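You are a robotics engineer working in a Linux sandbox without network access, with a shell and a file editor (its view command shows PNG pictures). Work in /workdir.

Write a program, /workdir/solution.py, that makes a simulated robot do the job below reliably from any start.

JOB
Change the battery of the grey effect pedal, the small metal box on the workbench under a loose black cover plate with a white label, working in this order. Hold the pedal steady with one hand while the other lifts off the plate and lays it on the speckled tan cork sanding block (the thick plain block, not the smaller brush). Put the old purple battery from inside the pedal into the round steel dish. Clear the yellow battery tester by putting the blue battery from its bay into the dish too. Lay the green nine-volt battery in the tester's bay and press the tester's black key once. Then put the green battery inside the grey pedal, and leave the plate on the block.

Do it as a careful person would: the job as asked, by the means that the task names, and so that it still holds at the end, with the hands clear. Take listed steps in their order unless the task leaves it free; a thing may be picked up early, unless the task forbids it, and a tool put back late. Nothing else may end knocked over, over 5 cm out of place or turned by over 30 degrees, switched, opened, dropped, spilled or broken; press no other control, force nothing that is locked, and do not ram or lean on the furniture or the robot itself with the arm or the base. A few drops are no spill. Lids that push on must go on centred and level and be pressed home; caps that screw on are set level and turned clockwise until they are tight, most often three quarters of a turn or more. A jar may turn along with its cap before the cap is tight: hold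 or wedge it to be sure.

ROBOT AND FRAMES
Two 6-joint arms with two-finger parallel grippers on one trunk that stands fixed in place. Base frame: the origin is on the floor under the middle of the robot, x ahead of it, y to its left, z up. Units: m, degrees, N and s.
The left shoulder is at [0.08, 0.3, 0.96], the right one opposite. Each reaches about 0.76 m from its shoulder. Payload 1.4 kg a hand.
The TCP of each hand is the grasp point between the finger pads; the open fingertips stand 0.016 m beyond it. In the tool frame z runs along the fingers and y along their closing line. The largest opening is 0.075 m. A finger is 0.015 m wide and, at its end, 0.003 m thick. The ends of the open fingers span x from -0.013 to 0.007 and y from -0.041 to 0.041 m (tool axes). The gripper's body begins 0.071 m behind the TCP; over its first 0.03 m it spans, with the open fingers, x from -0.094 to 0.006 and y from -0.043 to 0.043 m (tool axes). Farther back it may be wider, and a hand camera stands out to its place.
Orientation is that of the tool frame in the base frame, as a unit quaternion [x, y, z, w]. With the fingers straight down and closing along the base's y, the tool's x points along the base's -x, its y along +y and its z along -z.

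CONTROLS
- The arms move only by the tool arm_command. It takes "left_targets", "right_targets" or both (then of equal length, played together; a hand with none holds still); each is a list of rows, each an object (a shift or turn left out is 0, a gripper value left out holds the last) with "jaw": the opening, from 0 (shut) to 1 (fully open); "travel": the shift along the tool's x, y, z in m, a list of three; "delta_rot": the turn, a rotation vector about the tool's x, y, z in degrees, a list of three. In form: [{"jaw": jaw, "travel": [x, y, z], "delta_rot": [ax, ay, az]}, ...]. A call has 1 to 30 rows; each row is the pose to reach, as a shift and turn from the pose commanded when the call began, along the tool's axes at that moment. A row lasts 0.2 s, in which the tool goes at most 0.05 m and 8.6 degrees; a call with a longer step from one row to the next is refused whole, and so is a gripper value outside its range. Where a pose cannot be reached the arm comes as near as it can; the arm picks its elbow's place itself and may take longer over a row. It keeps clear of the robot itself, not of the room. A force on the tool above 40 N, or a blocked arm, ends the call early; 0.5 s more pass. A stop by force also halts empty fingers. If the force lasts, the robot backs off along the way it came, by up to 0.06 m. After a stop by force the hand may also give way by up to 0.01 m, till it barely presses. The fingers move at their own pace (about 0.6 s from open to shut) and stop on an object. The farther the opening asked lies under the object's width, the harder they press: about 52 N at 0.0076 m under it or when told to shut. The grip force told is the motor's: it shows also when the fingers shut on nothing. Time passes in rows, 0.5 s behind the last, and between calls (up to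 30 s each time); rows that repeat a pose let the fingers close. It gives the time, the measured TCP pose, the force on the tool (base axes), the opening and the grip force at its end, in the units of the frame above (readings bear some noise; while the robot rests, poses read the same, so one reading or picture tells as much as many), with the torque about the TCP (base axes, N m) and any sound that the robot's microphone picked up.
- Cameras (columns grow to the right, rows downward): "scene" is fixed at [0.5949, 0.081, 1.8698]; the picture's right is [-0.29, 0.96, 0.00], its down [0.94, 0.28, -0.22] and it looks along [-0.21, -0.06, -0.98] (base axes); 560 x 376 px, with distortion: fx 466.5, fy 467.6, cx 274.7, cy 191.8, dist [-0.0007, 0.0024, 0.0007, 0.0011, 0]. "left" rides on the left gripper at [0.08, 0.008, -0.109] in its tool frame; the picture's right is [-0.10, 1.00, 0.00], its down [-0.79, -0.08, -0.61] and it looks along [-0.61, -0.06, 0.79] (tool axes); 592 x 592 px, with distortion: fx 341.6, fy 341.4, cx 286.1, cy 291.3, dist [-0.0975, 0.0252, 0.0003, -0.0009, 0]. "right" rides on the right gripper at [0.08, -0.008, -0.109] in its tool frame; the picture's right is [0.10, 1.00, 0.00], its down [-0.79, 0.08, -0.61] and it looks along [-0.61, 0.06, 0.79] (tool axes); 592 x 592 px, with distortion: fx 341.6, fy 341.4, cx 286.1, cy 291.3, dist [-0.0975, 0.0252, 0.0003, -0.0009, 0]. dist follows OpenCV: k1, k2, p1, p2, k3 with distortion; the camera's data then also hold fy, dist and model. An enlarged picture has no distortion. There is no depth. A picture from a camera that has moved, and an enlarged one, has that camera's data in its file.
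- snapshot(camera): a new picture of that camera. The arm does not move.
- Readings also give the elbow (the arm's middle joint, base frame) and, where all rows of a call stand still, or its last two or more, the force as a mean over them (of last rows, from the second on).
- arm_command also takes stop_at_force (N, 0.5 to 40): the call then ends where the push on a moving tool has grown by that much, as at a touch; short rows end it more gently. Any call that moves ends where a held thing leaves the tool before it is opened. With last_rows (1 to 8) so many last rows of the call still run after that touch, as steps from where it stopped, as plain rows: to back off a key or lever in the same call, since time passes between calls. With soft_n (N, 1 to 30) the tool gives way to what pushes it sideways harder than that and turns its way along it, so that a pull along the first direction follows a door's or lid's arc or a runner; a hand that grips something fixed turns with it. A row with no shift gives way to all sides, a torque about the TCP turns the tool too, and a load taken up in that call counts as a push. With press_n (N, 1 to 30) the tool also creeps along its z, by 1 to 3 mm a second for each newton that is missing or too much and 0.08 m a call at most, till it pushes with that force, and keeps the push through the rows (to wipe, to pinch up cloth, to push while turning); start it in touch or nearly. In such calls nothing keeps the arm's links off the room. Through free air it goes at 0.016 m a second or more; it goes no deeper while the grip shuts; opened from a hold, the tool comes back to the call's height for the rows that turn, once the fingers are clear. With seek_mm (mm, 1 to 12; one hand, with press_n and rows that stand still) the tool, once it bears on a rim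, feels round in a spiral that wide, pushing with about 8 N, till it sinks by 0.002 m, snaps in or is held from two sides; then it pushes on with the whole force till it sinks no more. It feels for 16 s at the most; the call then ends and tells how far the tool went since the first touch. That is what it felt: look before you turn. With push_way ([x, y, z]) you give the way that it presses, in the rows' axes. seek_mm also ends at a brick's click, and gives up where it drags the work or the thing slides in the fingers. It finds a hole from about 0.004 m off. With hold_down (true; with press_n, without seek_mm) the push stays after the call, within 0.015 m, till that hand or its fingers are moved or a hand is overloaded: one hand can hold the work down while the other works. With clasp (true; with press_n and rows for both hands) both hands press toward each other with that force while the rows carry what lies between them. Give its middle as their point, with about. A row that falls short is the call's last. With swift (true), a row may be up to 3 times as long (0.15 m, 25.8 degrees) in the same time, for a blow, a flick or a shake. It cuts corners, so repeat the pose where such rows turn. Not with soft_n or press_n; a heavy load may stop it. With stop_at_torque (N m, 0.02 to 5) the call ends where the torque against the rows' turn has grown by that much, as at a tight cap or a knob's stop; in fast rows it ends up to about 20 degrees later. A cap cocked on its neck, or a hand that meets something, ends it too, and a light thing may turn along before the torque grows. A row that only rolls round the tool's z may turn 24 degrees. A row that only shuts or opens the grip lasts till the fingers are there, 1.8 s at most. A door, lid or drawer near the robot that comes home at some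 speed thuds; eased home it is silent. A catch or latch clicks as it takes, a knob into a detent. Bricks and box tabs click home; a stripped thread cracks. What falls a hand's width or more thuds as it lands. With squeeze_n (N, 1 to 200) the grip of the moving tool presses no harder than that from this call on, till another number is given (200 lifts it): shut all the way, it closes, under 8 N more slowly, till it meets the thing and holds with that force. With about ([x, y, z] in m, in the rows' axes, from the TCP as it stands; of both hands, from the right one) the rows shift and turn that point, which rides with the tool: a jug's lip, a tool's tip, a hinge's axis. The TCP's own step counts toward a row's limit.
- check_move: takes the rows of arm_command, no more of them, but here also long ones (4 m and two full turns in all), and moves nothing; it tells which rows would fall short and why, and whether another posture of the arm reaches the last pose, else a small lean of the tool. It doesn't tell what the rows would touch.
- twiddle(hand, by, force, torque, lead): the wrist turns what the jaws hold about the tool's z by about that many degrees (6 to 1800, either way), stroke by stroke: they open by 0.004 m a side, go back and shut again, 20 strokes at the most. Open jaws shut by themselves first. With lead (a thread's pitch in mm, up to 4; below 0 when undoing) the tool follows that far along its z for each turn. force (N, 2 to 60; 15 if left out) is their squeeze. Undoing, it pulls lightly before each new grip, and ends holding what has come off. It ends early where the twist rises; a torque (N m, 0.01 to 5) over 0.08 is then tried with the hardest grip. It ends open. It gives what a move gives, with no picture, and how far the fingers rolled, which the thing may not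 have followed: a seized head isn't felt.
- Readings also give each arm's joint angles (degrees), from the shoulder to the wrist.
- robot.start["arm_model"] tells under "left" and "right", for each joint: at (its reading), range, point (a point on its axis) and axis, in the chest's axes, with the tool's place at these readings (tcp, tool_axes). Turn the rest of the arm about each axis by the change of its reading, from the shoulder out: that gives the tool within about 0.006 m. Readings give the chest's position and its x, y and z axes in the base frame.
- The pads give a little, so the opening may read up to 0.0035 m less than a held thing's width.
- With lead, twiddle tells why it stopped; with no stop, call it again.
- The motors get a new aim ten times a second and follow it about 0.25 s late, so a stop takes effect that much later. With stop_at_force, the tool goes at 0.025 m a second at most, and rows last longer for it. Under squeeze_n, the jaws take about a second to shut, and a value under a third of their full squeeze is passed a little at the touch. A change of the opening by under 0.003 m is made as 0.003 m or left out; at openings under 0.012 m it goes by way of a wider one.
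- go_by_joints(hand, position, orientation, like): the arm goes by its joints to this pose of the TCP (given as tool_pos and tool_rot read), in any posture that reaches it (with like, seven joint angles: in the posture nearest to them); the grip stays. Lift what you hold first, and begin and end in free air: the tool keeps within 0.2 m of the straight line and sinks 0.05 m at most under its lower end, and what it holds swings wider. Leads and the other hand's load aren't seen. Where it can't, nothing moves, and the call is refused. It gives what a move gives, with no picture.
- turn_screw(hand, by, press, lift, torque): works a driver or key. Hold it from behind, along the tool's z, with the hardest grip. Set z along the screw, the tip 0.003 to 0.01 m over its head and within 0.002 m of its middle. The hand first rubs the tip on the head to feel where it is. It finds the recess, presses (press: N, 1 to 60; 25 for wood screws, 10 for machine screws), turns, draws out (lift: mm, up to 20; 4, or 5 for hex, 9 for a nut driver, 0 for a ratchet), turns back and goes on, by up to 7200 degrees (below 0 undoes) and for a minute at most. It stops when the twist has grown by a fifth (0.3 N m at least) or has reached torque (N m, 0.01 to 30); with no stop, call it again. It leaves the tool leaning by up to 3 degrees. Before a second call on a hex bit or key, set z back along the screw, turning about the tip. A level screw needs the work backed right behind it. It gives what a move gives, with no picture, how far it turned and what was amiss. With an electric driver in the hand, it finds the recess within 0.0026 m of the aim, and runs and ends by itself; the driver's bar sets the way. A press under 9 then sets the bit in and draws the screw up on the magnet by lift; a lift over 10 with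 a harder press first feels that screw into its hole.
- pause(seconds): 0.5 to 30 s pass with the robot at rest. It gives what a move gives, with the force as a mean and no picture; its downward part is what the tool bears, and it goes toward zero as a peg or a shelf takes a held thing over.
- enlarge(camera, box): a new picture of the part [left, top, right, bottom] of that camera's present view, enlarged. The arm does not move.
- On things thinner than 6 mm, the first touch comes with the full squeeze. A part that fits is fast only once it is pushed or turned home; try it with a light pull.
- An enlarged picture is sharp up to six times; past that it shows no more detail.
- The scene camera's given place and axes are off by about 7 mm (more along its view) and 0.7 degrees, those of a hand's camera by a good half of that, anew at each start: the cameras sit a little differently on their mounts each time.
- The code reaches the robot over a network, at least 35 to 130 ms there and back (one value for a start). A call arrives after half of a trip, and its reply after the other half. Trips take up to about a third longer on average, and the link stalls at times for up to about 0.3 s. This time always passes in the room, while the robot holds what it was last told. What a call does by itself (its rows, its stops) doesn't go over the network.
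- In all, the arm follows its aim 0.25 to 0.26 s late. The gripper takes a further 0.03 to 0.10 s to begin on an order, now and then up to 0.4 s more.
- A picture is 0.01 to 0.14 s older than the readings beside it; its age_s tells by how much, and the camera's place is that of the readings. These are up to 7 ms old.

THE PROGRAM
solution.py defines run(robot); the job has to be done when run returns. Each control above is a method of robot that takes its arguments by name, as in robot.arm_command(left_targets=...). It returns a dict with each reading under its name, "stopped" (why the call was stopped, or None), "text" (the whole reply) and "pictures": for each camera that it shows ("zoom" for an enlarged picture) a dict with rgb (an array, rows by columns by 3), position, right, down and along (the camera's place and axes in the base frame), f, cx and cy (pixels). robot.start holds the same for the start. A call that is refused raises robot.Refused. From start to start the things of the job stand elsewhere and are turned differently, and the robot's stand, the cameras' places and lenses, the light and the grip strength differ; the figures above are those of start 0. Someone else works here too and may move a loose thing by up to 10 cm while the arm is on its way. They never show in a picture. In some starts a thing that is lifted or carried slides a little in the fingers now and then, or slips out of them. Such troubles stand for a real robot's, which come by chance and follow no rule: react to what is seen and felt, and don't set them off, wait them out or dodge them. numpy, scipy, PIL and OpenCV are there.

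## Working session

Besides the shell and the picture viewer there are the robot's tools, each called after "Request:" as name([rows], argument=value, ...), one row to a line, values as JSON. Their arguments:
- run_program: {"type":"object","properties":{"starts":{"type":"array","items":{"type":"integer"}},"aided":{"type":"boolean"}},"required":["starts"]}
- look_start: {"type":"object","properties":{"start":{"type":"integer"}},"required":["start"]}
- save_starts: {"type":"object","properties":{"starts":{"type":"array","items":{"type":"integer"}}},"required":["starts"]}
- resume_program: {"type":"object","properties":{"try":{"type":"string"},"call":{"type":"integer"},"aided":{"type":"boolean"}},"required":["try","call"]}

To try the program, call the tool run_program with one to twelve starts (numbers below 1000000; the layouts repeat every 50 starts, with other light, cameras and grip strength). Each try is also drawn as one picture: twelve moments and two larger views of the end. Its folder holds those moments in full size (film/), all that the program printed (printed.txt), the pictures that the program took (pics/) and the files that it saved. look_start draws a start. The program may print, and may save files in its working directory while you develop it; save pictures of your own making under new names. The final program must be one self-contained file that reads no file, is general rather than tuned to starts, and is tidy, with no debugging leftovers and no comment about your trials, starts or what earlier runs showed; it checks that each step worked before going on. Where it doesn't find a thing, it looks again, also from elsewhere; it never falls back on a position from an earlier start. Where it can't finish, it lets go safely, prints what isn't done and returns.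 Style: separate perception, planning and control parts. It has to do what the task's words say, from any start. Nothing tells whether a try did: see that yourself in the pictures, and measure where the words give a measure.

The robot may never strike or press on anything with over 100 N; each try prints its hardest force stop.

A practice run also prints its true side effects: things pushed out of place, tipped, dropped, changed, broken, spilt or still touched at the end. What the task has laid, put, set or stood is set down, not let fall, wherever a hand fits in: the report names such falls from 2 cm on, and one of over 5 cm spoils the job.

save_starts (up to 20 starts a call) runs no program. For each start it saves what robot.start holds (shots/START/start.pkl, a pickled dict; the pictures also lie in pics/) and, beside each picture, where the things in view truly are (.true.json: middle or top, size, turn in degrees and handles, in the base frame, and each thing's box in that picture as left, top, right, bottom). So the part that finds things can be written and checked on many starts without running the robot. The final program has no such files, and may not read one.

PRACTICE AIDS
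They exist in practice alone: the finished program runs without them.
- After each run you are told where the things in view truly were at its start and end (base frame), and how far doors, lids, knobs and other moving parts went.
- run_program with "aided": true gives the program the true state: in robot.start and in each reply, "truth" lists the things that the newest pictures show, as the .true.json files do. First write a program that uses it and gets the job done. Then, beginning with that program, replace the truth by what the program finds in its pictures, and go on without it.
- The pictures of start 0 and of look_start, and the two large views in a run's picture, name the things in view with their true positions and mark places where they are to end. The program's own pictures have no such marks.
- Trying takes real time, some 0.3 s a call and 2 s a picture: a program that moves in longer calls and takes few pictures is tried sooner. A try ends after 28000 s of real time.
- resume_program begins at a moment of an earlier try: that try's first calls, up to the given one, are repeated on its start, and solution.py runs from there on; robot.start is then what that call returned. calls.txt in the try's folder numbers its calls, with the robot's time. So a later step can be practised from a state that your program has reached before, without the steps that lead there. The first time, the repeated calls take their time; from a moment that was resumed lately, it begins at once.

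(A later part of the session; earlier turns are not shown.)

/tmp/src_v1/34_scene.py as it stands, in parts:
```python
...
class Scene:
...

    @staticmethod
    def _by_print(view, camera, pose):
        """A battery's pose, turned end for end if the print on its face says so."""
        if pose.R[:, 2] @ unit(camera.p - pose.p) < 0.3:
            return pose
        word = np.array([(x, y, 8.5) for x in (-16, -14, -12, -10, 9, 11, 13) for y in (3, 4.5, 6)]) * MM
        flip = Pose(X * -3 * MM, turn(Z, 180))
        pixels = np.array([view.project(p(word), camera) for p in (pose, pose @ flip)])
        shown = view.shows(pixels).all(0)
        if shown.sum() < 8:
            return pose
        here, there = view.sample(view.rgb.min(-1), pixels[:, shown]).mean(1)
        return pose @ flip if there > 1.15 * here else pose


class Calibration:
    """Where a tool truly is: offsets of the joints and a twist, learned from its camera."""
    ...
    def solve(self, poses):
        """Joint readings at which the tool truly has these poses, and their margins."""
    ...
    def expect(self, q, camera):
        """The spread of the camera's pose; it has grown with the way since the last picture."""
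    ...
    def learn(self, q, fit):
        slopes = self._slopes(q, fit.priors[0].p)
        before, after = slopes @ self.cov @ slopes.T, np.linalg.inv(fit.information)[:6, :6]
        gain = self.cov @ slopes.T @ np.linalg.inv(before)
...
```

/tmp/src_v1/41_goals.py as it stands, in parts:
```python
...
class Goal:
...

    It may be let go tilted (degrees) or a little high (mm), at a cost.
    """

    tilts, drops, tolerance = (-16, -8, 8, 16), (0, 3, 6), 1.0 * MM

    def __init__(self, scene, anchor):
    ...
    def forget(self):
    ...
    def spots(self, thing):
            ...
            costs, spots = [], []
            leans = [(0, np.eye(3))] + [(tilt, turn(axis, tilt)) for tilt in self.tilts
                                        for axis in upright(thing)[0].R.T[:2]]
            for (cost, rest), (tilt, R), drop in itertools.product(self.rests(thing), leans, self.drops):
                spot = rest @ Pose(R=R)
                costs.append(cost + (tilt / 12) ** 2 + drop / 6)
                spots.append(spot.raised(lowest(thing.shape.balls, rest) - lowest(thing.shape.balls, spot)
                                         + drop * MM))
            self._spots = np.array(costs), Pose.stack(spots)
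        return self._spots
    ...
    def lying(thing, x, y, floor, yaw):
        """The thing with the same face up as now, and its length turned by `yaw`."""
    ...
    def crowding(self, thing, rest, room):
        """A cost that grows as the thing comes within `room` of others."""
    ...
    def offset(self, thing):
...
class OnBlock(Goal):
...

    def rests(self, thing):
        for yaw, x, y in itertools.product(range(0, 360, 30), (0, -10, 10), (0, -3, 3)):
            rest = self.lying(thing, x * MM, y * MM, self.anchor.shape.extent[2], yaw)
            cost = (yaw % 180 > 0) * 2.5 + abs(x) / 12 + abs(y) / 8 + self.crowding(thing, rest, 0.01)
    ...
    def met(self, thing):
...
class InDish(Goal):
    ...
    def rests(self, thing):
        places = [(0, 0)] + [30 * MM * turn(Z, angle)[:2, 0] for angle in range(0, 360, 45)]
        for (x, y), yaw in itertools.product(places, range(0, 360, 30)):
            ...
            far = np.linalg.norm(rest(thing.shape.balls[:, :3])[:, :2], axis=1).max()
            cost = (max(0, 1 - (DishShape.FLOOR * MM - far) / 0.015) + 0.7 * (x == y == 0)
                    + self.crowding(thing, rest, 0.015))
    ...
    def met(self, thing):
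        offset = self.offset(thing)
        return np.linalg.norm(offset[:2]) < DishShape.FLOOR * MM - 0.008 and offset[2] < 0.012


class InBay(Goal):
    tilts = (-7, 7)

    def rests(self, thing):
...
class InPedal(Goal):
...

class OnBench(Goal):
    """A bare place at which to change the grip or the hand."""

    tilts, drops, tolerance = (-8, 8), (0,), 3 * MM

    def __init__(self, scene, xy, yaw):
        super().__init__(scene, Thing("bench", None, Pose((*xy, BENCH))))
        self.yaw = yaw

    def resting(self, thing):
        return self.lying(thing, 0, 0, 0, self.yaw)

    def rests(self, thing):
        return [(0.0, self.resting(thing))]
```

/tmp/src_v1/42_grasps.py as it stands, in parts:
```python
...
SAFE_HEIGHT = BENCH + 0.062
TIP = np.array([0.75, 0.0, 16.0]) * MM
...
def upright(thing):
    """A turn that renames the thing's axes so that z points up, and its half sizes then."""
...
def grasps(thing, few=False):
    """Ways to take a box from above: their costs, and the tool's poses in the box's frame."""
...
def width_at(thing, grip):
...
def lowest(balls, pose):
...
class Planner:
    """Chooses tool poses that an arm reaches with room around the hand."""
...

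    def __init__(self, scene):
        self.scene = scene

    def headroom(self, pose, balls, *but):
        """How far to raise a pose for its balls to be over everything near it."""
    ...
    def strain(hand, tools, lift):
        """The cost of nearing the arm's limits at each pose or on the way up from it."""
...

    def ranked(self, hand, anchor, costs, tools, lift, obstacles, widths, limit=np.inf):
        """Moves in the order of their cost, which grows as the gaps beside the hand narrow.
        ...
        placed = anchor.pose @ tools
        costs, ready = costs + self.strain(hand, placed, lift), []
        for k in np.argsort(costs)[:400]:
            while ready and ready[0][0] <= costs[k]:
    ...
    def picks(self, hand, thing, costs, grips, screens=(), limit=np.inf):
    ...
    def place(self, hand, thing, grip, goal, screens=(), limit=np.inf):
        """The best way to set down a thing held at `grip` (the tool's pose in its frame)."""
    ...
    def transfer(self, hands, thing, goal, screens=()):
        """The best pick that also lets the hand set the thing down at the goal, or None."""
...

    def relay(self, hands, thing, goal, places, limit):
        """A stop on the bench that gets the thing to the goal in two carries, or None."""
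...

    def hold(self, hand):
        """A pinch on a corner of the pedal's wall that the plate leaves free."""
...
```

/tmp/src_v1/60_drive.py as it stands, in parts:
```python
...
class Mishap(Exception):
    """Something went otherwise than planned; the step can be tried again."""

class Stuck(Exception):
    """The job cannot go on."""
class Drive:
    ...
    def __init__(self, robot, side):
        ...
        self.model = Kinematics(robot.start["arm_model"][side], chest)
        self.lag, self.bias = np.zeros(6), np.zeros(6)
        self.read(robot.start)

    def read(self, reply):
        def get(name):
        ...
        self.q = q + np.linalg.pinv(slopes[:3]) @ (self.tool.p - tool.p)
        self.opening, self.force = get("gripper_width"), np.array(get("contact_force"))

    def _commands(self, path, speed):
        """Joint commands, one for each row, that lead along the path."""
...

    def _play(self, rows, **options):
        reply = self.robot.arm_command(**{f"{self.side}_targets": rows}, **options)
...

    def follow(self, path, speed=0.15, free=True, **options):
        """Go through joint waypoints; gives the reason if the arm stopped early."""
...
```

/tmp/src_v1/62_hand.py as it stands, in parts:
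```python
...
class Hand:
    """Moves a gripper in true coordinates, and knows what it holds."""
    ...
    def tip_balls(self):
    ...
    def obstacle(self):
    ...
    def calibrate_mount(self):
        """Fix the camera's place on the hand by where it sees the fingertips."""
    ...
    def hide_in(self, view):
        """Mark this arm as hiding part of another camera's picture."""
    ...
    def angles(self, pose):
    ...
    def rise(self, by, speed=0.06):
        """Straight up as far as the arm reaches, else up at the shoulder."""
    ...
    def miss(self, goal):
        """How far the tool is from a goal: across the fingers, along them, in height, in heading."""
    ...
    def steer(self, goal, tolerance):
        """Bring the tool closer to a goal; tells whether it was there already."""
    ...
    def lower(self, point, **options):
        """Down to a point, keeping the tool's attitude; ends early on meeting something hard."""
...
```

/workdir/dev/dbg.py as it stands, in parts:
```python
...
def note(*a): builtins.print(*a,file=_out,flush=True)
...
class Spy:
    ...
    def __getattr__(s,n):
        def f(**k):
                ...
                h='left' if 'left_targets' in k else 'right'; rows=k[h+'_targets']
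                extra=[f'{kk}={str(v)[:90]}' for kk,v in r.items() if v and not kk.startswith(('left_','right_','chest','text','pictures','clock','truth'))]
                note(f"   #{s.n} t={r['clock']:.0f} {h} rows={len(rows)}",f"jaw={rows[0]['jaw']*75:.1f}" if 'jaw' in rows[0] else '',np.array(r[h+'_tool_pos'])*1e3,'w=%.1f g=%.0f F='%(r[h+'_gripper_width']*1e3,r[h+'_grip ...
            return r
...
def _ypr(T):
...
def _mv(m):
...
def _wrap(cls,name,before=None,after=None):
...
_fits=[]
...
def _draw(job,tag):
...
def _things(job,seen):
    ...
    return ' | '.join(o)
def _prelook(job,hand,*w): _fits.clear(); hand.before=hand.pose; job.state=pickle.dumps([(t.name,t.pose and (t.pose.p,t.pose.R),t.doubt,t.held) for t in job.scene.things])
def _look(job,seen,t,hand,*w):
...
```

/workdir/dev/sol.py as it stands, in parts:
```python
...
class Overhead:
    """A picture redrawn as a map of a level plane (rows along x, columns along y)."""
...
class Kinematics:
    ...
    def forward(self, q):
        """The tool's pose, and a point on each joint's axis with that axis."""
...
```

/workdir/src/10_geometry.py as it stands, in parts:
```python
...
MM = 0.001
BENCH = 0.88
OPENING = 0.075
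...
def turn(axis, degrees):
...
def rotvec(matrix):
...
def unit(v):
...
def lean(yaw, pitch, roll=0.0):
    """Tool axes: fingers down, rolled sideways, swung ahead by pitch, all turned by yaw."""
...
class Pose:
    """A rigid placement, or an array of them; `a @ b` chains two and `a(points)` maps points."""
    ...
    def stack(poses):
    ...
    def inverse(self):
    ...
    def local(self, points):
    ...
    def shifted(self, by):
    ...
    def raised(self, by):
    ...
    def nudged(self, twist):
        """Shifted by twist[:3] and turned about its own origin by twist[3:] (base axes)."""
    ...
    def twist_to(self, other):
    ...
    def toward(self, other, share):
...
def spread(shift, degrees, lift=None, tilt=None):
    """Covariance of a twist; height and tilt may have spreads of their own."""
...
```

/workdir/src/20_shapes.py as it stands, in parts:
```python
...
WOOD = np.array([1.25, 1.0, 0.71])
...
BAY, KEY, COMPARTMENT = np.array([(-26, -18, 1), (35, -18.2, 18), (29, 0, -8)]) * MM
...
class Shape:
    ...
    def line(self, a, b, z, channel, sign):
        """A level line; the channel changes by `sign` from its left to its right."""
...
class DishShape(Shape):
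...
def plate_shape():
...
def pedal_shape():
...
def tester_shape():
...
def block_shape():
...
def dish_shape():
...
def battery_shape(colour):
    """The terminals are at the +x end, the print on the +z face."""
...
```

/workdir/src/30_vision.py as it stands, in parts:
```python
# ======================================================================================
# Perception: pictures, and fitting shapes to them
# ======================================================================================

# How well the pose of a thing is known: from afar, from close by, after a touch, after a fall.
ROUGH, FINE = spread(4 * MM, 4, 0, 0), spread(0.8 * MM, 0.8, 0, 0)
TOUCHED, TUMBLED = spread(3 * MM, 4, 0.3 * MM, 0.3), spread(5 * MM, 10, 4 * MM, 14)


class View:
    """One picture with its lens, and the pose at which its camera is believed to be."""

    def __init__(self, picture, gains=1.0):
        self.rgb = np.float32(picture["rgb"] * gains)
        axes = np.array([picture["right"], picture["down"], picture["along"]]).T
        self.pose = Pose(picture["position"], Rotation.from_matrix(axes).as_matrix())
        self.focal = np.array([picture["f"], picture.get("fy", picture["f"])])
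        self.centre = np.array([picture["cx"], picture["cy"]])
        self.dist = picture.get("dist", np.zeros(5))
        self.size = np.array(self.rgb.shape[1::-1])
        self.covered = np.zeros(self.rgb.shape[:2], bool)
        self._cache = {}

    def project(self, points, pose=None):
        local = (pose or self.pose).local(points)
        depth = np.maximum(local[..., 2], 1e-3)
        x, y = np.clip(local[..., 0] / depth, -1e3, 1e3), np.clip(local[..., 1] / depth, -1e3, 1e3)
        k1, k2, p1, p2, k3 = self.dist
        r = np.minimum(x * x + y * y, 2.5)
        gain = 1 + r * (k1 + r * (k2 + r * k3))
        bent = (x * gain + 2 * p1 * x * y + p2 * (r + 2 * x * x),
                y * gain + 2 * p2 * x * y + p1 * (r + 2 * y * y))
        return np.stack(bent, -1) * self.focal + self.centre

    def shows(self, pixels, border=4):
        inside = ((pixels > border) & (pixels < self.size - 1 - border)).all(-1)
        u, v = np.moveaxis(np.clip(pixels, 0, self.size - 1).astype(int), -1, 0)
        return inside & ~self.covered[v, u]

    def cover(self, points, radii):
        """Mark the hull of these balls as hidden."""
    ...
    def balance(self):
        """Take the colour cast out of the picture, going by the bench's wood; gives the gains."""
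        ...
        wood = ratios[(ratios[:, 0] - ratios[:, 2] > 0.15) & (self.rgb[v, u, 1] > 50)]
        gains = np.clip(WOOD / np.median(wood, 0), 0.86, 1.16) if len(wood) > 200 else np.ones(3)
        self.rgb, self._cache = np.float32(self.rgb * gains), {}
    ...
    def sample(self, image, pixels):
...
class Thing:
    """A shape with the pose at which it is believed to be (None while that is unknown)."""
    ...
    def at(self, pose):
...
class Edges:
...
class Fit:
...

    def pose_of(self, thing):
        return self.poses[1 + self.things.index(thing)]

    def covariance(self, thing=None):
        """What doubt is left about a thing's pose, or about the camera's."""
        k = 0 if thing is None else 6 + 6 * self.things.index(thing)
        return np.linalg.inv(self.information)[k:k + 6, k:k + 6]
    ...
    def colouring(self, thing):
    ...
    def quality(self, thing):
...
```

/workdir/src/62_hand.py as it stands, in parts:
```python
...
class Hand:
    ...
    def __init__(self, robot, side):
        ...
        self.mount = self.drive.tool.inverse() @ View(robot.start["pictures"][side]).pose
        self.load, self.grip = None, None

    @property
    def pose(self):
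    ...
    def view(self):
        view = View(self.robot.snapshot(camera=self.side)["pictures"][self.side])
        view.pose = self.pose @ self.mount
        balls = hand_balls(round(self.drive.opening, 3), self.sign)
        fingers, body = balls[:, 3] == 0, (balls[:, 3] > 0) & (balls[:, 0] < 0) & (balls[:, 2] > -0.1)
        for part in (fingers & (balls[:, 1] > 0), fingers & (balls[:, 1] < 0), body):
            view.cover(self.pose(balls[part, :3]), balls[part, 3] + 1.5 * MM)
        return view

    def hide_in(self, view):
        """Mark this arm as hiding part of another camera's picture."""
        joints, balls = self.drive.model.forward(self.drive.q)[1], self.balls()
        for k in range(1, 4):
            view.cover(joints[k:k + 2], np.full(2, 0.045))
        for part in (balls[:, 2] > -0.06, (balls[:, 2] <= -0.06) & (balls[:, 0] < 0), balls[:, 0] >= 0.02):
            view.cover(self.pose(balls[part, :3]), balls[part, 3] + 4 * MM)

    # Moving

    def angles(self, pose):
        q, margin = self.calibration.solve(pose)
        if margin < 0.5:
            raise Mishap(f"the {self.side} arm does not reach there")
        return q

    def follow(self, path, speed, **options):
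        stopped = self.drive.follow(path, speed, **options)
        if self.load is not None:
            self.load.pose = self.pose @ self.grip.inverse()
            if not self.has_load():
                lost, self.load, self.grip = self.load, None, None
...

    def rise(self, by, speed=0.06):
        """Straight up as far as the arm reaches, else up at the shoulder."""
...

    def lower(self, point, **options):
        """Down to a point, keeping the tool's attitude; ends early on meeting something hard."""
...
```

```bash
cd /workdir; python3 - <<'E'
def sub(path,a,b,count=1):
    s=open(path).read(); assert a in s,(path,a); open(path,'w').write(s.replace(a,b,count))
v='src/30_vision.py'
sub(v,'''gains = np.clip(WOOD / np.median(wood, 0), 0.86, 1.16) if len(wood) > 200 else np.ones(3)''','''gains = np.clip(WOOD / np.median(wood, 0), 0.8, 1.2) ** 0.65 if len(wood) > 200 else 1.0''')
sub(v,'''    def pose_of(self, thing):
        return self.poses[1 + self.things.index(thing)]
''','''    def _index(self, thing):
        return 1 + [subject.name for subject in self.things].index(thing.name)

    def pose_of(self, thing):
        return self.poses[self._index(thing)]
''')
sub(v,"k = 0 if thing is None else 6 + 6 * self.things.index(thing)","k = 0 if thing is None else 6 * self._index(thing)")
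s=open('src/34_scene.py').read()
cal=s[s.index('class Calibration'):].replace("np.linalg.inv(fit.information)[:6, :6]","fit.covariance()")
open('src/34_scene.py','w').write('''# ======================================================================================
# Perception: keeping track of the things
# ======================================================================================

class Scene:
    """Where the things of the job are believed to be."""

    def __init__(self):
        self.pedal, self.plate = Thing("pedal", pedal_shape()), Thing("plate", plate_shape())
        self.tester, self.block = Thing("tester", tester_shape()), Thing("block", block_shape())
        self.dish = Thing("dish", dish_shape())
        self.purple, self.blue, self.green = self.batteries = [
            Thing(f"{colour} battery", battery_shape(colour)) for colour in ("purple", "blue", "green")]
        self.things = [self.plate, self.pedal, self.tester, self.block, self.dish, *self.batteries]
        self.opened = False

    def standing(self, *but):
        return [t for t in self.things if t.pose is not None and not t.held and t not in but]

    def exposed(self):
        """The things worth looking for: not those in a hand or under the plate."""
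        hidden = self.block if self.opened else self.purple
        return [thing for thing in self.things if not thing.held and thing is not hidden]

    def support(self, xy, *but):
        """The height of the uppermost surface at a place."""
        heights = BENCH + np.arange(140) * 0.5 * MM
        column = np.c_[np.tile(xy[:2], (len(heights), 1)), heights]
        solid = [heights[t.shape.distance(t.pose.local(column)) < 0.2 * MM] for t in self.standing(*but)]
        return np.concatenate([[BENCH], *solid]).max()

    def skyline(self, xy, radius, *but):
        """The top of the tallest thing within a radius of a place."""
        tops = [BENCH]
        for thing in self.standing(*but):
            beside = np.abs(thing.pose.local([*xy[:2], thing.pose.p[2]])) - thing.shape.extent
            if np.linalg.norm(np.maximum(beside, 0)) < radius:
                tops.append(thing.pose(thing.shape.balls[:, :3])[:, 2].max())
        return max(tops)

    def settled(self, thing):
        """The pose in which a thing that was let go just over a surface comes to lie."""
        axes, half = upright(thing)
        frame = thing.pose @ axes
        middle = (*frame.p[:2], self.support(frame.p, thing) + half[2])
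        return Pose(middle, turn(Z, frame.yaw)) @ axes.inverse()

    @staticmethod
    def borne_out(fit, thing, margin=0.0):
        if fit.seen[thing.name] < 14:
            return False
        if thing.shape.colour is None:
            return fit.quality(thing) >= 0.52 + margin
        return fit.quality(thing) >= 0.6 + margin and fit.colouring(thing) > 0.3

    def track(self, view, camera_spread, screens=(), close=True):
        """Match a picture with the beliefs; gives the fit, the things in it, and those missing.

        Only a close picture moves a belief. `screens` are further things that hide others.
        """
        others = self.standing() + list(screens)
        subjects = [t for t in self.standing() if len(Edges(view, view.pose, t, others)) >= 14
                    and not (close and np.linalg.norm(t.pose.p - view.pose.p) > 0.42)]
        fit, missing = None, []
        while subjects:
            last, fit = fit, Fit(view, camera_spread,
                                 [(t, t.doubt if close else t.doubt + ROUGH) for t in subjects],
                                 [t for t in others if t not in subjects])
            if last is None:
                fit.search()
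            else:
                fit.poses = [last.camera] + [last.pose_of(thing) for thing in subjects]
                fit.refine((3, 2, 1.5, 1.5))
            found = [thing for thing in subjects if self.borne_out(fit, thing)]
            missing += [t for t in subjects if t not in found and fit.quality(t) < 0.35
                        and fit.seen[t.name] >= 20 and fit.shown[t.name] > 0.4]
            if found == subjects:
                level = np.diag([0, 0, 1, 1, 1, 0])
                for thing in found * close:
                    thing.pose, thing.doubt = fit.pose_of(thing), FINE + level @ fit.covariance(thing) @ level
                return fit, found, missing
            subjects = found
        return None, [], missing

    def find(self, thing, view, camera, screens=(), margin=0.0):
        """Look for a thing all over a picture; tells whether it was there."""
        others, best = self.standing(thing) + list(screens), (0, None)
        for pose, doubt in self._guesses(thing, view, camera):
            fit = Fit(view, spread(0, 0), [(thing.at(pose), doubt)], others, camera)
            fit.search(draws=16 if doubt is TUMBLED else 8, keep=2)
            merit = (fit.quality(thing) * min(1, 0.7 + fit.shown[thing.name] / 2) - 0.004 * fit.cost
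                     - 0.1 * (doubt is TUMBLED))
            if merit > best[0] and fit.shown[thing.name] > 0.3 and self.borne_out(fit, thing, margin):
                best = merit, fit
                if merit > 0.85:
                    break
        if best[1] is None:
            return False
        thing.pose, thing.doubt = best[1].pose_of(thing), ROUGH + best[1].covariance(thing)
        if thing is self.pedal and self.plate.pose is not None and not self.opened:
            if thing.pose.local(self.plate.pose.p)[0] > 0:
                thing.pose = thing.pose @ Pose(R=turn(Z, 180))
        return True

    def _guesses(self, thing, view, camera):
        """Poses that the thing may have in a picture, each with its spread."""
        shape, level = thing.shape, spread(4 * MM, 6, 0, 0)
        loose = thing in self.batteries or (thing is self.plate and self.opened)
        if thing.pose is not None:
            yield thing.pose, thing.doubt + level
        else:
            yield from ((pose, level) for pose in self._first_guesses(thing))
        floor = BENCH + (0.01 if loose else 2 * self.pedal.shape.foot * (thing is self.plate))
        top = floor + shape.foot + shape.extent[2]
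        spots = [spot for spot in Overhead(view, camera, top).spots(shape) if spot[0] > 0.25]
        if not loose:
            yield from ((Pose((x, y, floor + shape.foot), turn(Z, yaw)), level) for _, x, y, yaw in spots)
            return
        sides = [np.eye(3), turn(X, 90), turn(Y, 90), turn(Y, -90)] if shape.colour else [np.eye(3)]
        for side, (_, x, y, yaw) in itertools.product(sides, spots[:3]):
            height = np.abs(side[2]) @ shape.extent
            sight = np.array([x, y, top]) - camera.p
            ray = camera.p + np.outer((np.arange(0.95, BENCH - MM, -2 * MM) + height - camera.p[2])
                                      / sight[2], sight)
            middle = next(p for p in ray if p[2] - height <= self.support(p, thing) + 1.1 * MM)
            middle[2] = self.support(middle, thing) + height
            yield Pose(middle, turn(Z, yaw) @ side), level
            if middle[2] > ray[-1, 2] + 3 * MM:
                yield Pose(ray[-1], turn(Z, yaw) @ side), level
            if side is sides[0]:
                yield Pose(middle + Z * 5 * MM, turn(Z, yaw)), TUMBLED

    def _first_guesses(self, thing):
        """Where the task's words put a thing: under the plate, in the pedal or in the bay."""
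        if thing is self.pedal and self.plate.pose is not None:
            under = Pose([*self.plate.pose.p[:2], BENCH + thing.shape.foot], turn(Z, self.plate.pose.yaw))
            return [under @ Pose(X * x * MM) for x in (24, -24, 12, -12, 0)]
        if thing is self.purple and self.pedal.pose is not None:
            return [self.pedal.pose @ Pose(COMPARTMENT + Z * thing.shape.foot, turn(Z, -90))]
        if thing is self.blue and self.tester.pose is not None:
            return [self.tester.pose @ Pose(BAY + Z * thing.shape.foot)]
        return []

    @staticmethod
    def read_print(battery, view, camera):
        """Turn the belief about a battery end for end if the print on its face says so."""
        word = np.array([(x, y, 8.5) for x in (-16, -14, -12, -10, 9, 11, 13) for y in (3, 4.5, 6)]) * MM
        pose = battery.pose @ Pose(R=turn(X, 180 * (battery.pose.R[2, 2] < -0.5)))
        poses = pose, pose @ Pose(X * -3 * MM, turn(Z, 180))
        pixels = np.array([view.project(pose(word), camera) for pose in poses])
        shown = view.shows(pixels).all(0)
        if shown.sum() >= 8 and pose.R[:, 2] @ unit(camera.p - pose.p) > 0.3:
            here, there = view.sample(view.rgb.min(-1), pixels[:, shown]).mean(1)
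            battery.pose = poses[int(there > 1.1 * here)]

    @staticmethod
    def bare_places(view, camera):
        """Places on the bare bench, each with its distance from anything else in the picture."""
        chart = Overhead(view, camera, BENCH)
        valid = chart.look("valid") > 0.5
        bare = cv2.medianBlur(np.uint8((chart.look("wood") > 0.5) | ~valid), 5)
        room = cv2.distanceTransform(bare, cv2.DIST_L2, 5) * chart.CELL * valid
        return [(chart.CORNER + chart.CELL * np.array([i, j]), room[i, j])
                for i in range(40, 200, 8) for j in range(110, 370, 8) if room[i, j] > 0.028]


'''+cal)

g='src/41_goals.py'
sub(g,'''    def rests(self, thing):
        return [(0.0, self.lying(thing, *COMPARTMENT, yaw)) for yaw in (90, -90)]
''','''    flat = True

    def rests(self, thing):
        """Best the same way round as the old battery lay."""
        return [(cost, self.lying(thing, *COMPARTMENT, yaw)) for cost, yaw in ((0.0, -90), (1.0, 90))]
''')
sub(g,'''class InBay(Goal):
    tilts = (-7, 7)
''','''class InBay(Goal):
    tilts, flat = (-7, 7), True
''')
sub(g,'''    It may be let go tilted (degrees) or a little high (mm), at a cost.
    """

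    tilts, drops, tolerance = (-16, -8, 8, 16), (0, 3, 6), 1.0 * MM
''','''    It may be let go tilted (degrees) or a little high (mm), at a cost. `flat` asks for a thing
    that lies on its broad face.
    """

    tilts, drops, tolerance, flat = (-16, -8, 8, 16), (0, 3, 6), 1.0 * MM, False
''')
s=open(g).read()
s=s[:s.index('class OnBench')]+'''class OnBench(Goal):
    """Bare places (cost, xy, yaw) at which to change the grip or the hand."""

    tilts, drops, tolerance = (-8, 8), (0,), 3 * MM

    def __init__(self, scene, places):
        super().__init__(scene, Thing("bench", None, Pose(Z * BENCH)))
        self.places = places

    def rests(self, thing):
        for cost, xy, yaw in self.places:
            rest = self.lying(thing, *xy, 0, yaw)
            cost += self.crowding(thing, rest, 0.012)
            if cost < np.inf:
                yield cost, rest


class RolledFlat(OnBench):
    """Bare places at which to lay a thing that stands on a narrow face onto a broad one."""

    tilts = (-28, -14, 14, 28)

    def rests(self, thing):
        for side in (0, 180):
            yield from super().rests(thing.at(Pose(thing.pose.p, turn(X, side))))
'''
s=s.replace('''            leans = [(0, np.eye(3))] + [(tilt, turn(axis, tilt)) for tilt in self.tilts
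                                        for axis in upright(thing)[0].R.T[:2]]
            for (cost, rest), (tilt, R), drop in itertools.product(self.rests(thing), leans, self.drops):
                spot = rest @ Pose(R=R)
                costs.append(cost + (tilt / 12) ** 2 + drop / 6)
                spots.append(spot.raised(lowest(thing.shape.balls, rest) - lowest(thing.shape.balls, spot)
                                         + drop * MM))
''','''            leans = [(0, 0), *itertools.product(self.tilts, (0, 1))]
            for (cost, rest), (tilt, axis) in itertools.product(self.rests(thing), leans):
                spot = rest @ Pose(R=turn(upright(thing.at(rest))[0].R[:, axis], tilt))
                sunk = lowest(thing.shape.balls, rest) - lowest(thing.shape.balls, spot)
                costs += [cost + (tilt / 12) ** 2 + drop / 6 for drop in self.drops]
                spots += [spot.raised(sunk + drop * MM) for drop in self.drops]
''')
s=s.replace('''            cost = (max(0, 1 - (DishShape.FLOOR * MM - far) / 0.015) + 0.7 * (x == y == 0)''','''            cost = (max(0, 1 - (DishShape.FLOOR * MM - far) / 0.012) + 1.5 * (x == y == 0)''')
s=s.replace("places = [(0, 0)] + [30 * MM * turn(Z, angle)[:2, 0] for angle in range(0, 360, 45)]","places = [(0, 0)] + [26 * MM * turn(Z, angle)[:2, 0] for angle in range(0, 360, 45)]")
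s=s.replace("DishShape.FLOOR * MM - 0.008 and offset[2] < 0.012","DishShape.FLOOR * MM - 0.006 and offset[2] < 0.02")
open(g,'w').write(s)

p='src/42_grasps.py'
sub(p,'''    def __init__(self, scene):
        self.scene = scene
''','''    def __init__(self, scene):
        self.scene, self.setbacks, self.places = scene, [], []
''')
sub(p,'''        costs, ready = costs + self.strain(hand, placed, lift), []
''','''        costs, ready = costs + self.strain(hand, placed, lift) + self.wariness(placed), []
''')
sub(p,'''    def ranked(self''','''    def wariness(self, tools):
        """The cost of being like a tool pose that led to a mishap."""
        return sum(2.5 * np.exp(-((tools.p - failed.p) ** 2).sum(-1) / 0.02 ** 2
                                - ((tools.R - failed.R) ** 2).sum((-2, -1)) / 0.3)
                   for failed in self.setbacks)

    def ranked(self''')
s=open(p).read()
a=s.index('    def relay('); b=s.index('    def hold(')
s=s[:a]+'''    def stops(self, near=None):
        """Bare places on the bench, in all headings; if `near` a place, only the best few."""
        places = [(4 * max(0, 1 - room / 0.06) + (0 if near is None else 8 * np.linalg.norm(xy - near[:2])), xy)
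                  for xy, room in self.places]
        places = sorted(places, key=lambda place: place[0])[:None if near is None else 24]
        return [(cost, xy, yaw) for cost, xy in places for yaw in range(0, 360, 30)]

    def relay(self, hands, thing, goal, limit):
        """A stop on the bench that gets the thing to the goal in two carries, or None.

        The first carry may have begun.
        """
        costs, grips = grasps(thing, few=True)
        carrier = next((hand for hand in hands if hand.load is thing), None)
        if carrier:
            costs, grips = np.r_[costs, np.inf], Pose.stack([*grips, carrier.grip])
        legs = np.full((2, len(hands), len(costs)), np.inf)
        for (h, hand), k in itertools.product(enumerate(hands), np.flatnonzero(costs < np.inf)):
            first = carrier is None and next(self.picks(hand, thing, costs[k:k + 1], grips[k:k + 1]), None)
            second = self.place(hand, thing, grips[k], goal, limit=8)
            legs[:, h, k] = first.cost if first else np.inf, costs[k] + second.cost if second else np.inf
        if carrier:
            legs[0, hands.index(carrier), -1] = 0.0
        stops, bench = self.stops(), OnBench(self.scene, [])
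        if not stops:
            return None
        rests = Pose.stack([bench.lying(thing, *xy, 0, yaw) for _, xy, yaw in stops])
        placed = bench.anchor.pose @ rests
        strains = np.array([self.strain(hand, placed[:, None] @ grips, 0.03) for hand in hands])
        bounds = [self.RELAY + stop[0] for stop in stops] + (legs[:, :, None] + strains).min((1, 3)).sum(0)
        choice = None
        for k in np.argsort(bounds)[:250]:
            if bounds[k] >= limit:
                break
            cost = self.RELAY + stops[k][0] + bench.crowding(thing, rests[k], 0.012)
            for leg in legs:
                moves = [next(self.picks(hand, thing.at(placed[k]), leg[h], grips, limit=limit - cost), None)
                         for h, hand in enumerate(hands) if cost < limit]
                cost += min([move.cost for move in moves if move], default=np.inf)
            if cost < limit:
                limit, choice = cost, OnBench(self.scene, [stops[k]])
        return choice

    def next_carry(self, hands, thing, goal, screens, detours):
        """The pick to make next and its goal, which may be a stop on the way; or None."""
        if goal.flat and abs(thing.pose.R[2, 2]) < 0.7 and detours < 3:
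            stop = RolledFlat(self.scene, self.stops(thing.pose.p))
            pick = self.transfer(hands, thing, stop)
            if pick:
                return pick, stop
        goal.forget()
        pick = self.transfer(hands, thing, goal, screens)
        limit = np.inf if pick is None else pick.cost - 2 * detours
        if thing.shape.colour and limit > 6:
            stop = self.relay(hands, thing, goal, limit)
            if stop is None and pick is None:
                stop = OnBench(self.scene, self.stops(np.array([0.45, 0.0])))
            first = stop and self.transfer(hands, thing, stop)
            if first:
                return first, stop
        return pick and (pick, goal)

    def set_down(self, hands, carrier, stop, goal, screens):
        """Where and how the carrier can put its load: as planned, or else as best it can."""
        thing = carrier.load
        choices = (lambda: stop, lambda: goal,
                   lambda: thing.shape.colour and self.relay(hands, thing, goal, np.inf),
                   lambda: OnBench(self.scene, self.stops(thing.pose.p)))
        for choice in filter(None, (choose() for choose in choices)):
            choice.forget()
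            move = self.place(carrier, thing, carrier.grip, choice, screens)
            if move:
                return move, choice
        return None

'''+s[b:]
a=s.index('    @staticmethod\n    def viewpoint'); b=s.index('    @staticmethod\n    def route')
s=s[:a]+'''    @staticmethod
    def viewpoint(hand, point, distance, swing=0.0):
        """Joint angles from which the hand's camera has a good look at a point, or None."""
        bearing = math.degrees(math.atan2(*(point - hand.drive.model.points[0])[1::-1]))
        for share, pitch in itertools.product((1, 0), range(0, 45, 4)):
            R = lean(0.6 * bearing + share * swing, pitch)
            tool = Pose(point - R @ [0.028, 0, distance], R)
            q, margin = hand.calibration.solve(
                tool.raised(max(0, SAFE_HEIGHT + 0.015 - lowest(hand.balls(), tool))))
            if margin > 10:
                return q
        return None

'''+s[b:]
open(p,'w').write(s)

d='src/60_drive.py'
sub(d,'''        self.lag, self.bias = np.zeros(6), np.zeros(6)
        self.read(robot.start)
''','''        self.lag, self.bias, self.sounds = np.zeros(6), np.zeros(6), []
        self.tool = self.q = self.opening = None
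        self.read(robot.start)
''')
sub(d,'''        self.opening, self.force = get("gripper_width"), np.array(get("contact_force"))
''','''        self.opening = get("gripper_width")
        self.sounds.append(str(reply.get("heard", "")))
''')
s=open(d).read()
a=s.index('    def _play(')
s=s[:a]+'''    def _play(self, commands, jaw=None, **options):
        """One call with a row for each joint command, and one more for the jaw if given."""
        last = self.q + self.lag
        origin = self.model.forward(last)[0].inverse()
        steps = [origin @ self.model.forward(command)[0] for command in commands]
        rows = [{"travel": s.p.tolist(), "delta_rot": np.degrees(rotvec(s.R)).tolist()} for s in steps]
        if jaw is not None:
            rows.append({**(rows[-1] if rows else {}), "jaw": jaw})
        reply = self.robot.arm_command(**{f"{self.side}_targets": rows}, **options)
        self.read(reply)
        stopped = reply["stopped"] or next((key for key in reply if "out of reach" in key), None)
        self.lag = self.bias.copy() if stopped else [last, *commands][-1] - self.q
        return stopped

    def follow(self, path, speed=0.15, free=True):
        """Go through joint waypoints; gives the reason if the arm stopped early."""
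        last_way = path[-1] - (self.q if len(path) == 1 else path[-2])
        commands = self._commands(path, speed)
        for first in range(0, len(commands), 30):
            stopped = self._play(commands[first:first + 30])
            if stopped:
                return stopped
        if free:
            self.bias += 0.6 * (np.abs(last_way) > 0.5) * np.clip(path[-1] - self.q, -1, 1)
        return None

    def jaws(self, opening, squeeze=None, relax=False):
        """Work the fingers; with `relax` the arm first stops pushing on what it touches."""
        eased = self.q + self.bias + np.clip(self.lag - self.bias, -0.6 * self.PLAY, 0.6 * self.PLAY)
        self._play([eased] * 2 * relax, float(np.clip(opening / OPENING, 0, 1)),
                   **({"squeeze_n": squeeze} if squeeze else {}))


'''
s=s.replace('''class Stuck(Exception):''','''class Slip(Mishap):
    """A load left the fingers."""


class Misplaced(Mishap):
    """A thing is not where the plan had it."""


class Stuck(Exception):''')
open(d,'w').write(s)

h='src/62_hand.py'
sub(h,'''        self.load, self.grip = None, None

    @property''','''        self.gains = None
        self.load = self.grip = self.firm_grip = None

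    @property''')
sub(h,'''        view = View(self.robot.snapshot(camera=self.side)["pictures"][self.side])
        view.pose = self.pose @ self.mount
''','''        picture = self.robot.snapshot(camera=self.side)["pictures"][self.side]
        view = View(picture, 1.0 if self.gains is None else self.gains)
        view.pose = self.pose @ self.mount
''')
sub(h,'''            view.cover(self.pose(balls[part, :3]), balls[part, 3] + 1.5 * MM)
        return view
''','''            view.cover(self.pose(balls[part, :3]), balls[part, 3] + 1.5 * MM)
        if self.gains is None:
            self.gains = view.balance()
        return view

    def check_grip(self, view, others):
        """Measure how the load sits in the fingers: it may slide and swing between them."""
        load = self.load.at(self.pose @ self.firm_grip.inverse())
        slopes = np.kron(np.eye(2), self.pose.R)
        slopes[:3, 3:] = np.cross(self.pose.R.T, load.pose.p - self.pose(TIP)).T
        fits = []
        for slide, swing in ((1.2 * MM, 2), (5 * MM, 12)):
            play = np.diag(np.r_[slide, 0.8 * MM, slide, np.radians([1.5, swing, 1.5])] ** 2)
            fits.append(Fit(view, spread(0, 0), [(load, slopes @ play @ slopes.T)], others).search(12, 2))
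            if fits[0].quality(load) > 0.88 and fits[0].cost < 12:
                break
        firm, loose = (fit.quality(load) - 0.01 * fit.cost for fit in (fits[0], fits[-1]))
        fit = fits[-1] if loose > firm + 0.12 else fits[0]
        if fit.quality(load) > 0.5:
            self.load.pose = fit.pose_of(load)
            self.grip = self.load.pose.inverse() @ self.pose
            if fit is not fits[0]:
                self.firm_grip = self.grip
''')
s=open(h).read()
a=s.index('    def follow(self'); b=s.index('    def rise(')
s=s[:a]+'''    def follow(self, path, speed, free=True):
        stopped = self.drive.follow(path, speed, free)
        if self.load is not None:
            self.load.pose = self.pose @ self.grip.inverse()
            if stopped:
                self.drive.jaws(0.0)
            if not self.has_load():
                lost = self._let_go(TUMBLED)
                raise Slip(f"the {lost.name} slipped out of the {self.side} hand", lost)
        if stopped:
            raise Mishap(f"the {self.side} arm stopped ({stopped})")

    def go(self, pose, speed=0.06, free=True):
        """Move the tool along a straight line."""
        count = math.ceil(max(self.pose.gap(pose)[0], MM) / 0.025)
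        way = [self.angles(self.pose.toward(pose, (k + 1) / count)) for k in range(count)]
        self.follow(way, speed, free)

'''+s[b:]
a=s.index('    def lower(')
s=s[:a]+'''    def lower(self, point, push=0.0, slack=2 * MM):
        """Down to a point in the present attitude; gives how far above it the tool ends.

        The arm is soft: aiming `push` lower only makes sure of a touch.
        """
        R, short = self.pose.R, 0.0
        for _ in range(2):
            self.go(Pose(point - Z * (push + min(short, 5 * MM)), R), 0.025, free=False)
            short = self.pose.p[2] - point[2]
            if short < slack:
                break
        return short

    # Gripping

    def _let_go(self, doubt):
        thing, self.load, self.grip, self.firm_grip = self.load, None, None, None
        thing.held, thing.doubt = False, doubt
        return thing

    def open(self, opening):
        if self.load is not None:
            self._let_go(TOUCHED)
            self.drive.jaws(opening, relax=True)
        elif abs(opening - self.drive.opening) > 1.5 * MM:
            self.drive.jaws(opening)

    def has_load(self):
        return -7 * MM < self.drive.opening - width_at(self.load, self.grip) < 4 * MM

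    def take(self, thing, squeeze):
        """Shut the fingers on a thing, which centres it between them."""
        opening = self.drive.opening
        self.drive.jaws(0.0, squeeze)
        seat = self.pose.inverse() @ thing.pose
        axis = seat.R[:, np.argmax(np.abs(seat.R[1]))]
        seat = Pose(seat.p * [1, 0, 1], seat.nudged(np.r_[0, 0, 0, np.cross(axis * np.sign(axis[1]), Y)]).R)
        self.load, self.grip = thing, seat.inverse()
        if not self.has_load():
            self._let_go(TUMBLED)
            self.drive.jaws(opening)
            raise Mishap(f"the {self.side} hand missed the {thing.name}")
        # A battery held by its ends is shorter where the fingers are over its terminals.
        missing = max(0.0, width_at(thing, self.grip) - self.drive.opening - MM)
        self.grip = self.firm_grip = self.grip.shifted(-X * abs(self.grip.R[0, 1]) * missing / 2)
        thing.held = True


'''
open(h,'w').write(s)

open('src/64_lookout.py','w').write('''# ======================================================================================
# Control: both hands, and getting the cameras to where they see
# ======================================================================================

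class Crew:
    """The two hands, which keep out of each other's way."""

    def __init__(self, robot, planner):
        self.planner, self.holder = planner, None
        self.left, self.right = self.hands = Hand(robot, "left"), Hand(robot, "right")

    def free(self):
        return [hand for hand in self.hands if hand is not self.holder]

    def idle(self):
        return [hand for hand in self.free() if hand.load is None]

    def carrier(self):
        return next((hand for hand in self.hands if hand.load is not None), None)

    def screens(self, hand):
        return [other.obstacle() for other in self.hands if other is not hand]

    def travel(self, hand, q):
        """Over everything to a place above `q`, once the other hand is out of the way."""
        self.park(*(other for other in self.idle() if other is not hand))
        self._travel(hand, q)

    def _travel(self, hand, q):
        route = self.planner.route(hand, q, self.screens(hand))
        hand.follow(route, 0.15 if hand.load is None else 0.11)

    def park(self, *hands):
        for hand in hands:
            rest = Pose((0.27, 0.34 * hand.sign, 1.06), lean(0, 15))
            if hand.pose.gap(rest)[0] > 0.04:
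                self._travel(hand, hand.angles(rest))

    def withdraw(self, hand):
        """Straight up till the fingers and their load are over the things around them."""
        height = self.planner.headroom(hand.pose, hand.balls()[hand.tip_balls()])
        if height > 0:
            hand.rise(height + 2 * MM)


class Lookout:
    """Takes pictures and keeps the scene and the hands' calibrations up to date."""

    SWEEP = [(0.44, 0.12), (0.44, -0.12), (0.56, 0.2), (0.56, -0.2), (0.42, 0.32), (0.42, -0.32),
             (0.54, 0.02), (0.54, -0.02), (0.64, 0.3), (0.64, -0.3), (0.62, 0.08), (0.62, -0.08)]

    def __init__(self, robot, scene, planner, crew):
        self.robot, self.scene, self.planner, self.crew = robot, scene, planner, crew
        self.gains, self.last = None, None

    def look(self, hand, *wanted):
        """One picture from a hand: it places the hand, its load and the things in view.

        Gives the things that it shows; those `wanted` or missing are sought all over it.
        """
        scene, view, screens = self.scene, hand.view(), self.crew.screens(hand)
        if hand.load is not None:
            hand.check_grip(view, scene.standing())
            screens.append(hand.load)
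        camera_spread = hand.calibration.expect(hand.drive.q, view.pose)
        fit, seen, missing = scene.track(view, camera_spread, screens)
        camera, found = fit.camera if fit else view.pose, []
        for thing in scene.things:
            if thing in missing:
                thing.doubt = thing.doubt + ROUGH
            if thing not in seen and (thing in wanted or thing in missing):
                margin = 0.0 if thing in wanted and not thing.measured else 0.15
                found.append(scene.find(thing, view, camera, screens, margin))
        if any(found):
            fit, seen, _ = scene.track(view, camera_spread, screens)
        if fit:
            hand.calibration.learn(hand.drive.q, fit)
            self.last = view, fit.camera
        if hand.load is not None:
            hand.load.pose = hand.pose @ hand.grip.inverse()
        return seen

    def survey(self):
        """A picture from the fixed camera, with the idle hands out of it; gives what it shows."""
        scene = self.scene
        self.crew.park(*self.crew.idle())
        view = View(self.robot.snapshot(camera="scene")["pictures"]["scene"],
                    1.0 if self.gains is None else self.gains)
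        for hand in self.crew.hands:
            hand.hide_in(view)
        if self.gains is None:
            self.gains = view.balance()
        fit, seen, _ = scene.track(view, spread(3 * MM, 0.2), close=False)
        camera = fit.camera if fit else view.pose
        if len(self.crew.idle()) == 2:
            self.planner.places = scene.bare_places(view, camera)
        return seen + [thing for thing in scene.exposed() if thing not in seen
                       and scene.find(thing, view, camera, margin=0.12 * thing.measured)]

    def look_at(self, point, thing, distance, swing=0.0, hand=None):
        """Look at a point with the given hand or the nearer one; tells if the thing is seen."""
        carrier = self.crew.carrier()
        viewers = [carrier] if carrier else self.crew.free()
        for viewer in sorted(viewers, key=lambda h: (h is not hand, -h.sign * point[1])):
            q = self.planner.viewpoint(viewer, point, distance, swing)
            if q is not None:
                self.crew.travel(viewer, q)
                return thing in self.look(viewer, thing)
        return False

    def inspect(self, thing, hand=None):
        """Measure a thing from close by, seeking it all over the bench if need be."""
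        for point, distance, swing in self._leads(thing):
            if self.look_at(point, thing, distance, swing, hand):
                if (np.linalg.norm(thing.pose.p - point) < 0.04 and distance < 0.15
                        or self.look_at(thing.pose.p, thing, 0.105, 0.0, hand)):
                    if thing in self.scene.batteries:
                        self.scene.read_print(thing, *self.last)
                    return
        raise Stuck(f"the {thing.name} cannot be found")

    def _leads(self, thing):
        """Points to look at, each with a distance and a swing of the hand."""
        if thing.pose is not None:
            yield thing.pose.p, 0.105, 0
            thing.doubt = thing.doubt + ROUGH
        self.survey()
        for distance, swing in ((0.105, 0), (0.13, 50), (0.09, -50)):
            if thing.pose is not None:
                yield thing.pose.p, distance, swing
        for swing, (x, y) in itertools.product((0, 45), self.SWEEP):
            yield np.array([x, y, BENCH]), 0.16, swing

    def get_ready(self):
        """Raise the hands, find the things from above, and calibrate each hand's camera."""
        crew = self.crew
        for hand in crew.hands:
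            if hand.pose.p[2] < 0.98:
                hand.go(Pose((0.28, 0.3 * hand.sign, 1.0), lean(0, 4)), 0.12)
        self.survey()
        for hand in crew.hands:
            for x, y in ((0.46, 0.1), (0.5, 0.24), (0.46, 0.34)):
                crew.travel(hand, self.planner.viewpoint(hand, np.array([x, y * hand.sign, BENCH]), 0.16))
                if hand.calibrate_mount():
                    break
            self.look(hand)


''')

open('src/70_job.py','w').write('''# ======================================================================================
# Control: the job
# ======================================================================================

class Job:
    """The steps of the battery change; each checks its result and may be tried again."""

    def __init__(self, robot):
        self.robot, self.scene = robot, Scene()
        self.planner = Planner(self.scene)
        self.crew = Crew(robot, self.planner)
        self.lookout = Lookout(robot, self.scene, self.planner, self.crew)
        self.false_alarms, self.hold_opening, self.key_pressed = 0, None, False

    def persist(self, step, *arguments):
        """Carry out a step; after a mishap, draw back, take stock and begin it again."""
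        self.false_alarms, mishap = 0, None
        for _ in range(9):
            try:
                if mishap:
                    self.recover(mishap)
                return step(*arguments)
            except (Mishap, self.robot.Refused) as error:
                mishap = error
                print(f"Trying again: {error.args[0]}.")
        raise Stuck(mishap.args[0])

    def recover(self, mishap):
        if isinstance(mishap, Slip):
            lost = mishap.args[1]
            lost.pose, lost.fell = self.scene.settled(lost), True
        for hand in self.crew.free():
            self.crew.withdraw(hand)
        if isinstance(mishap, Misplaced):
            self.false_alarms += 1
            self.lookout.survey()

    def setback(self, hand, reason):
        """A mishap that speaks against the hand's present pose."""
        self.planner.setbacks.append(hand.pose)
        return Mishap(reason)

    def approach(self, move, aim, tolerance, last_gap):
        """Line the hand up over aim(), which is asked anew after each look.

        It looks from on high, from just over the things nearby, and from `last_gap` over the aim.
        """
        hand, anchor, planned = move.hand, move.anchor, aim()
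        wanted = [anchor] * (anchor in self.scene.things)
        entry = max(last_gap, self.planner.headroom(planned, hand.balls()[hand.tip_balls()]))

        def check():
            self.lookout.look(hand, *wanted)
            shift, angle = aim().gap(planned)
            if shift > 0.015 or angle > 10:
                raise Misplaced(f"the {anchor.name} has moved")
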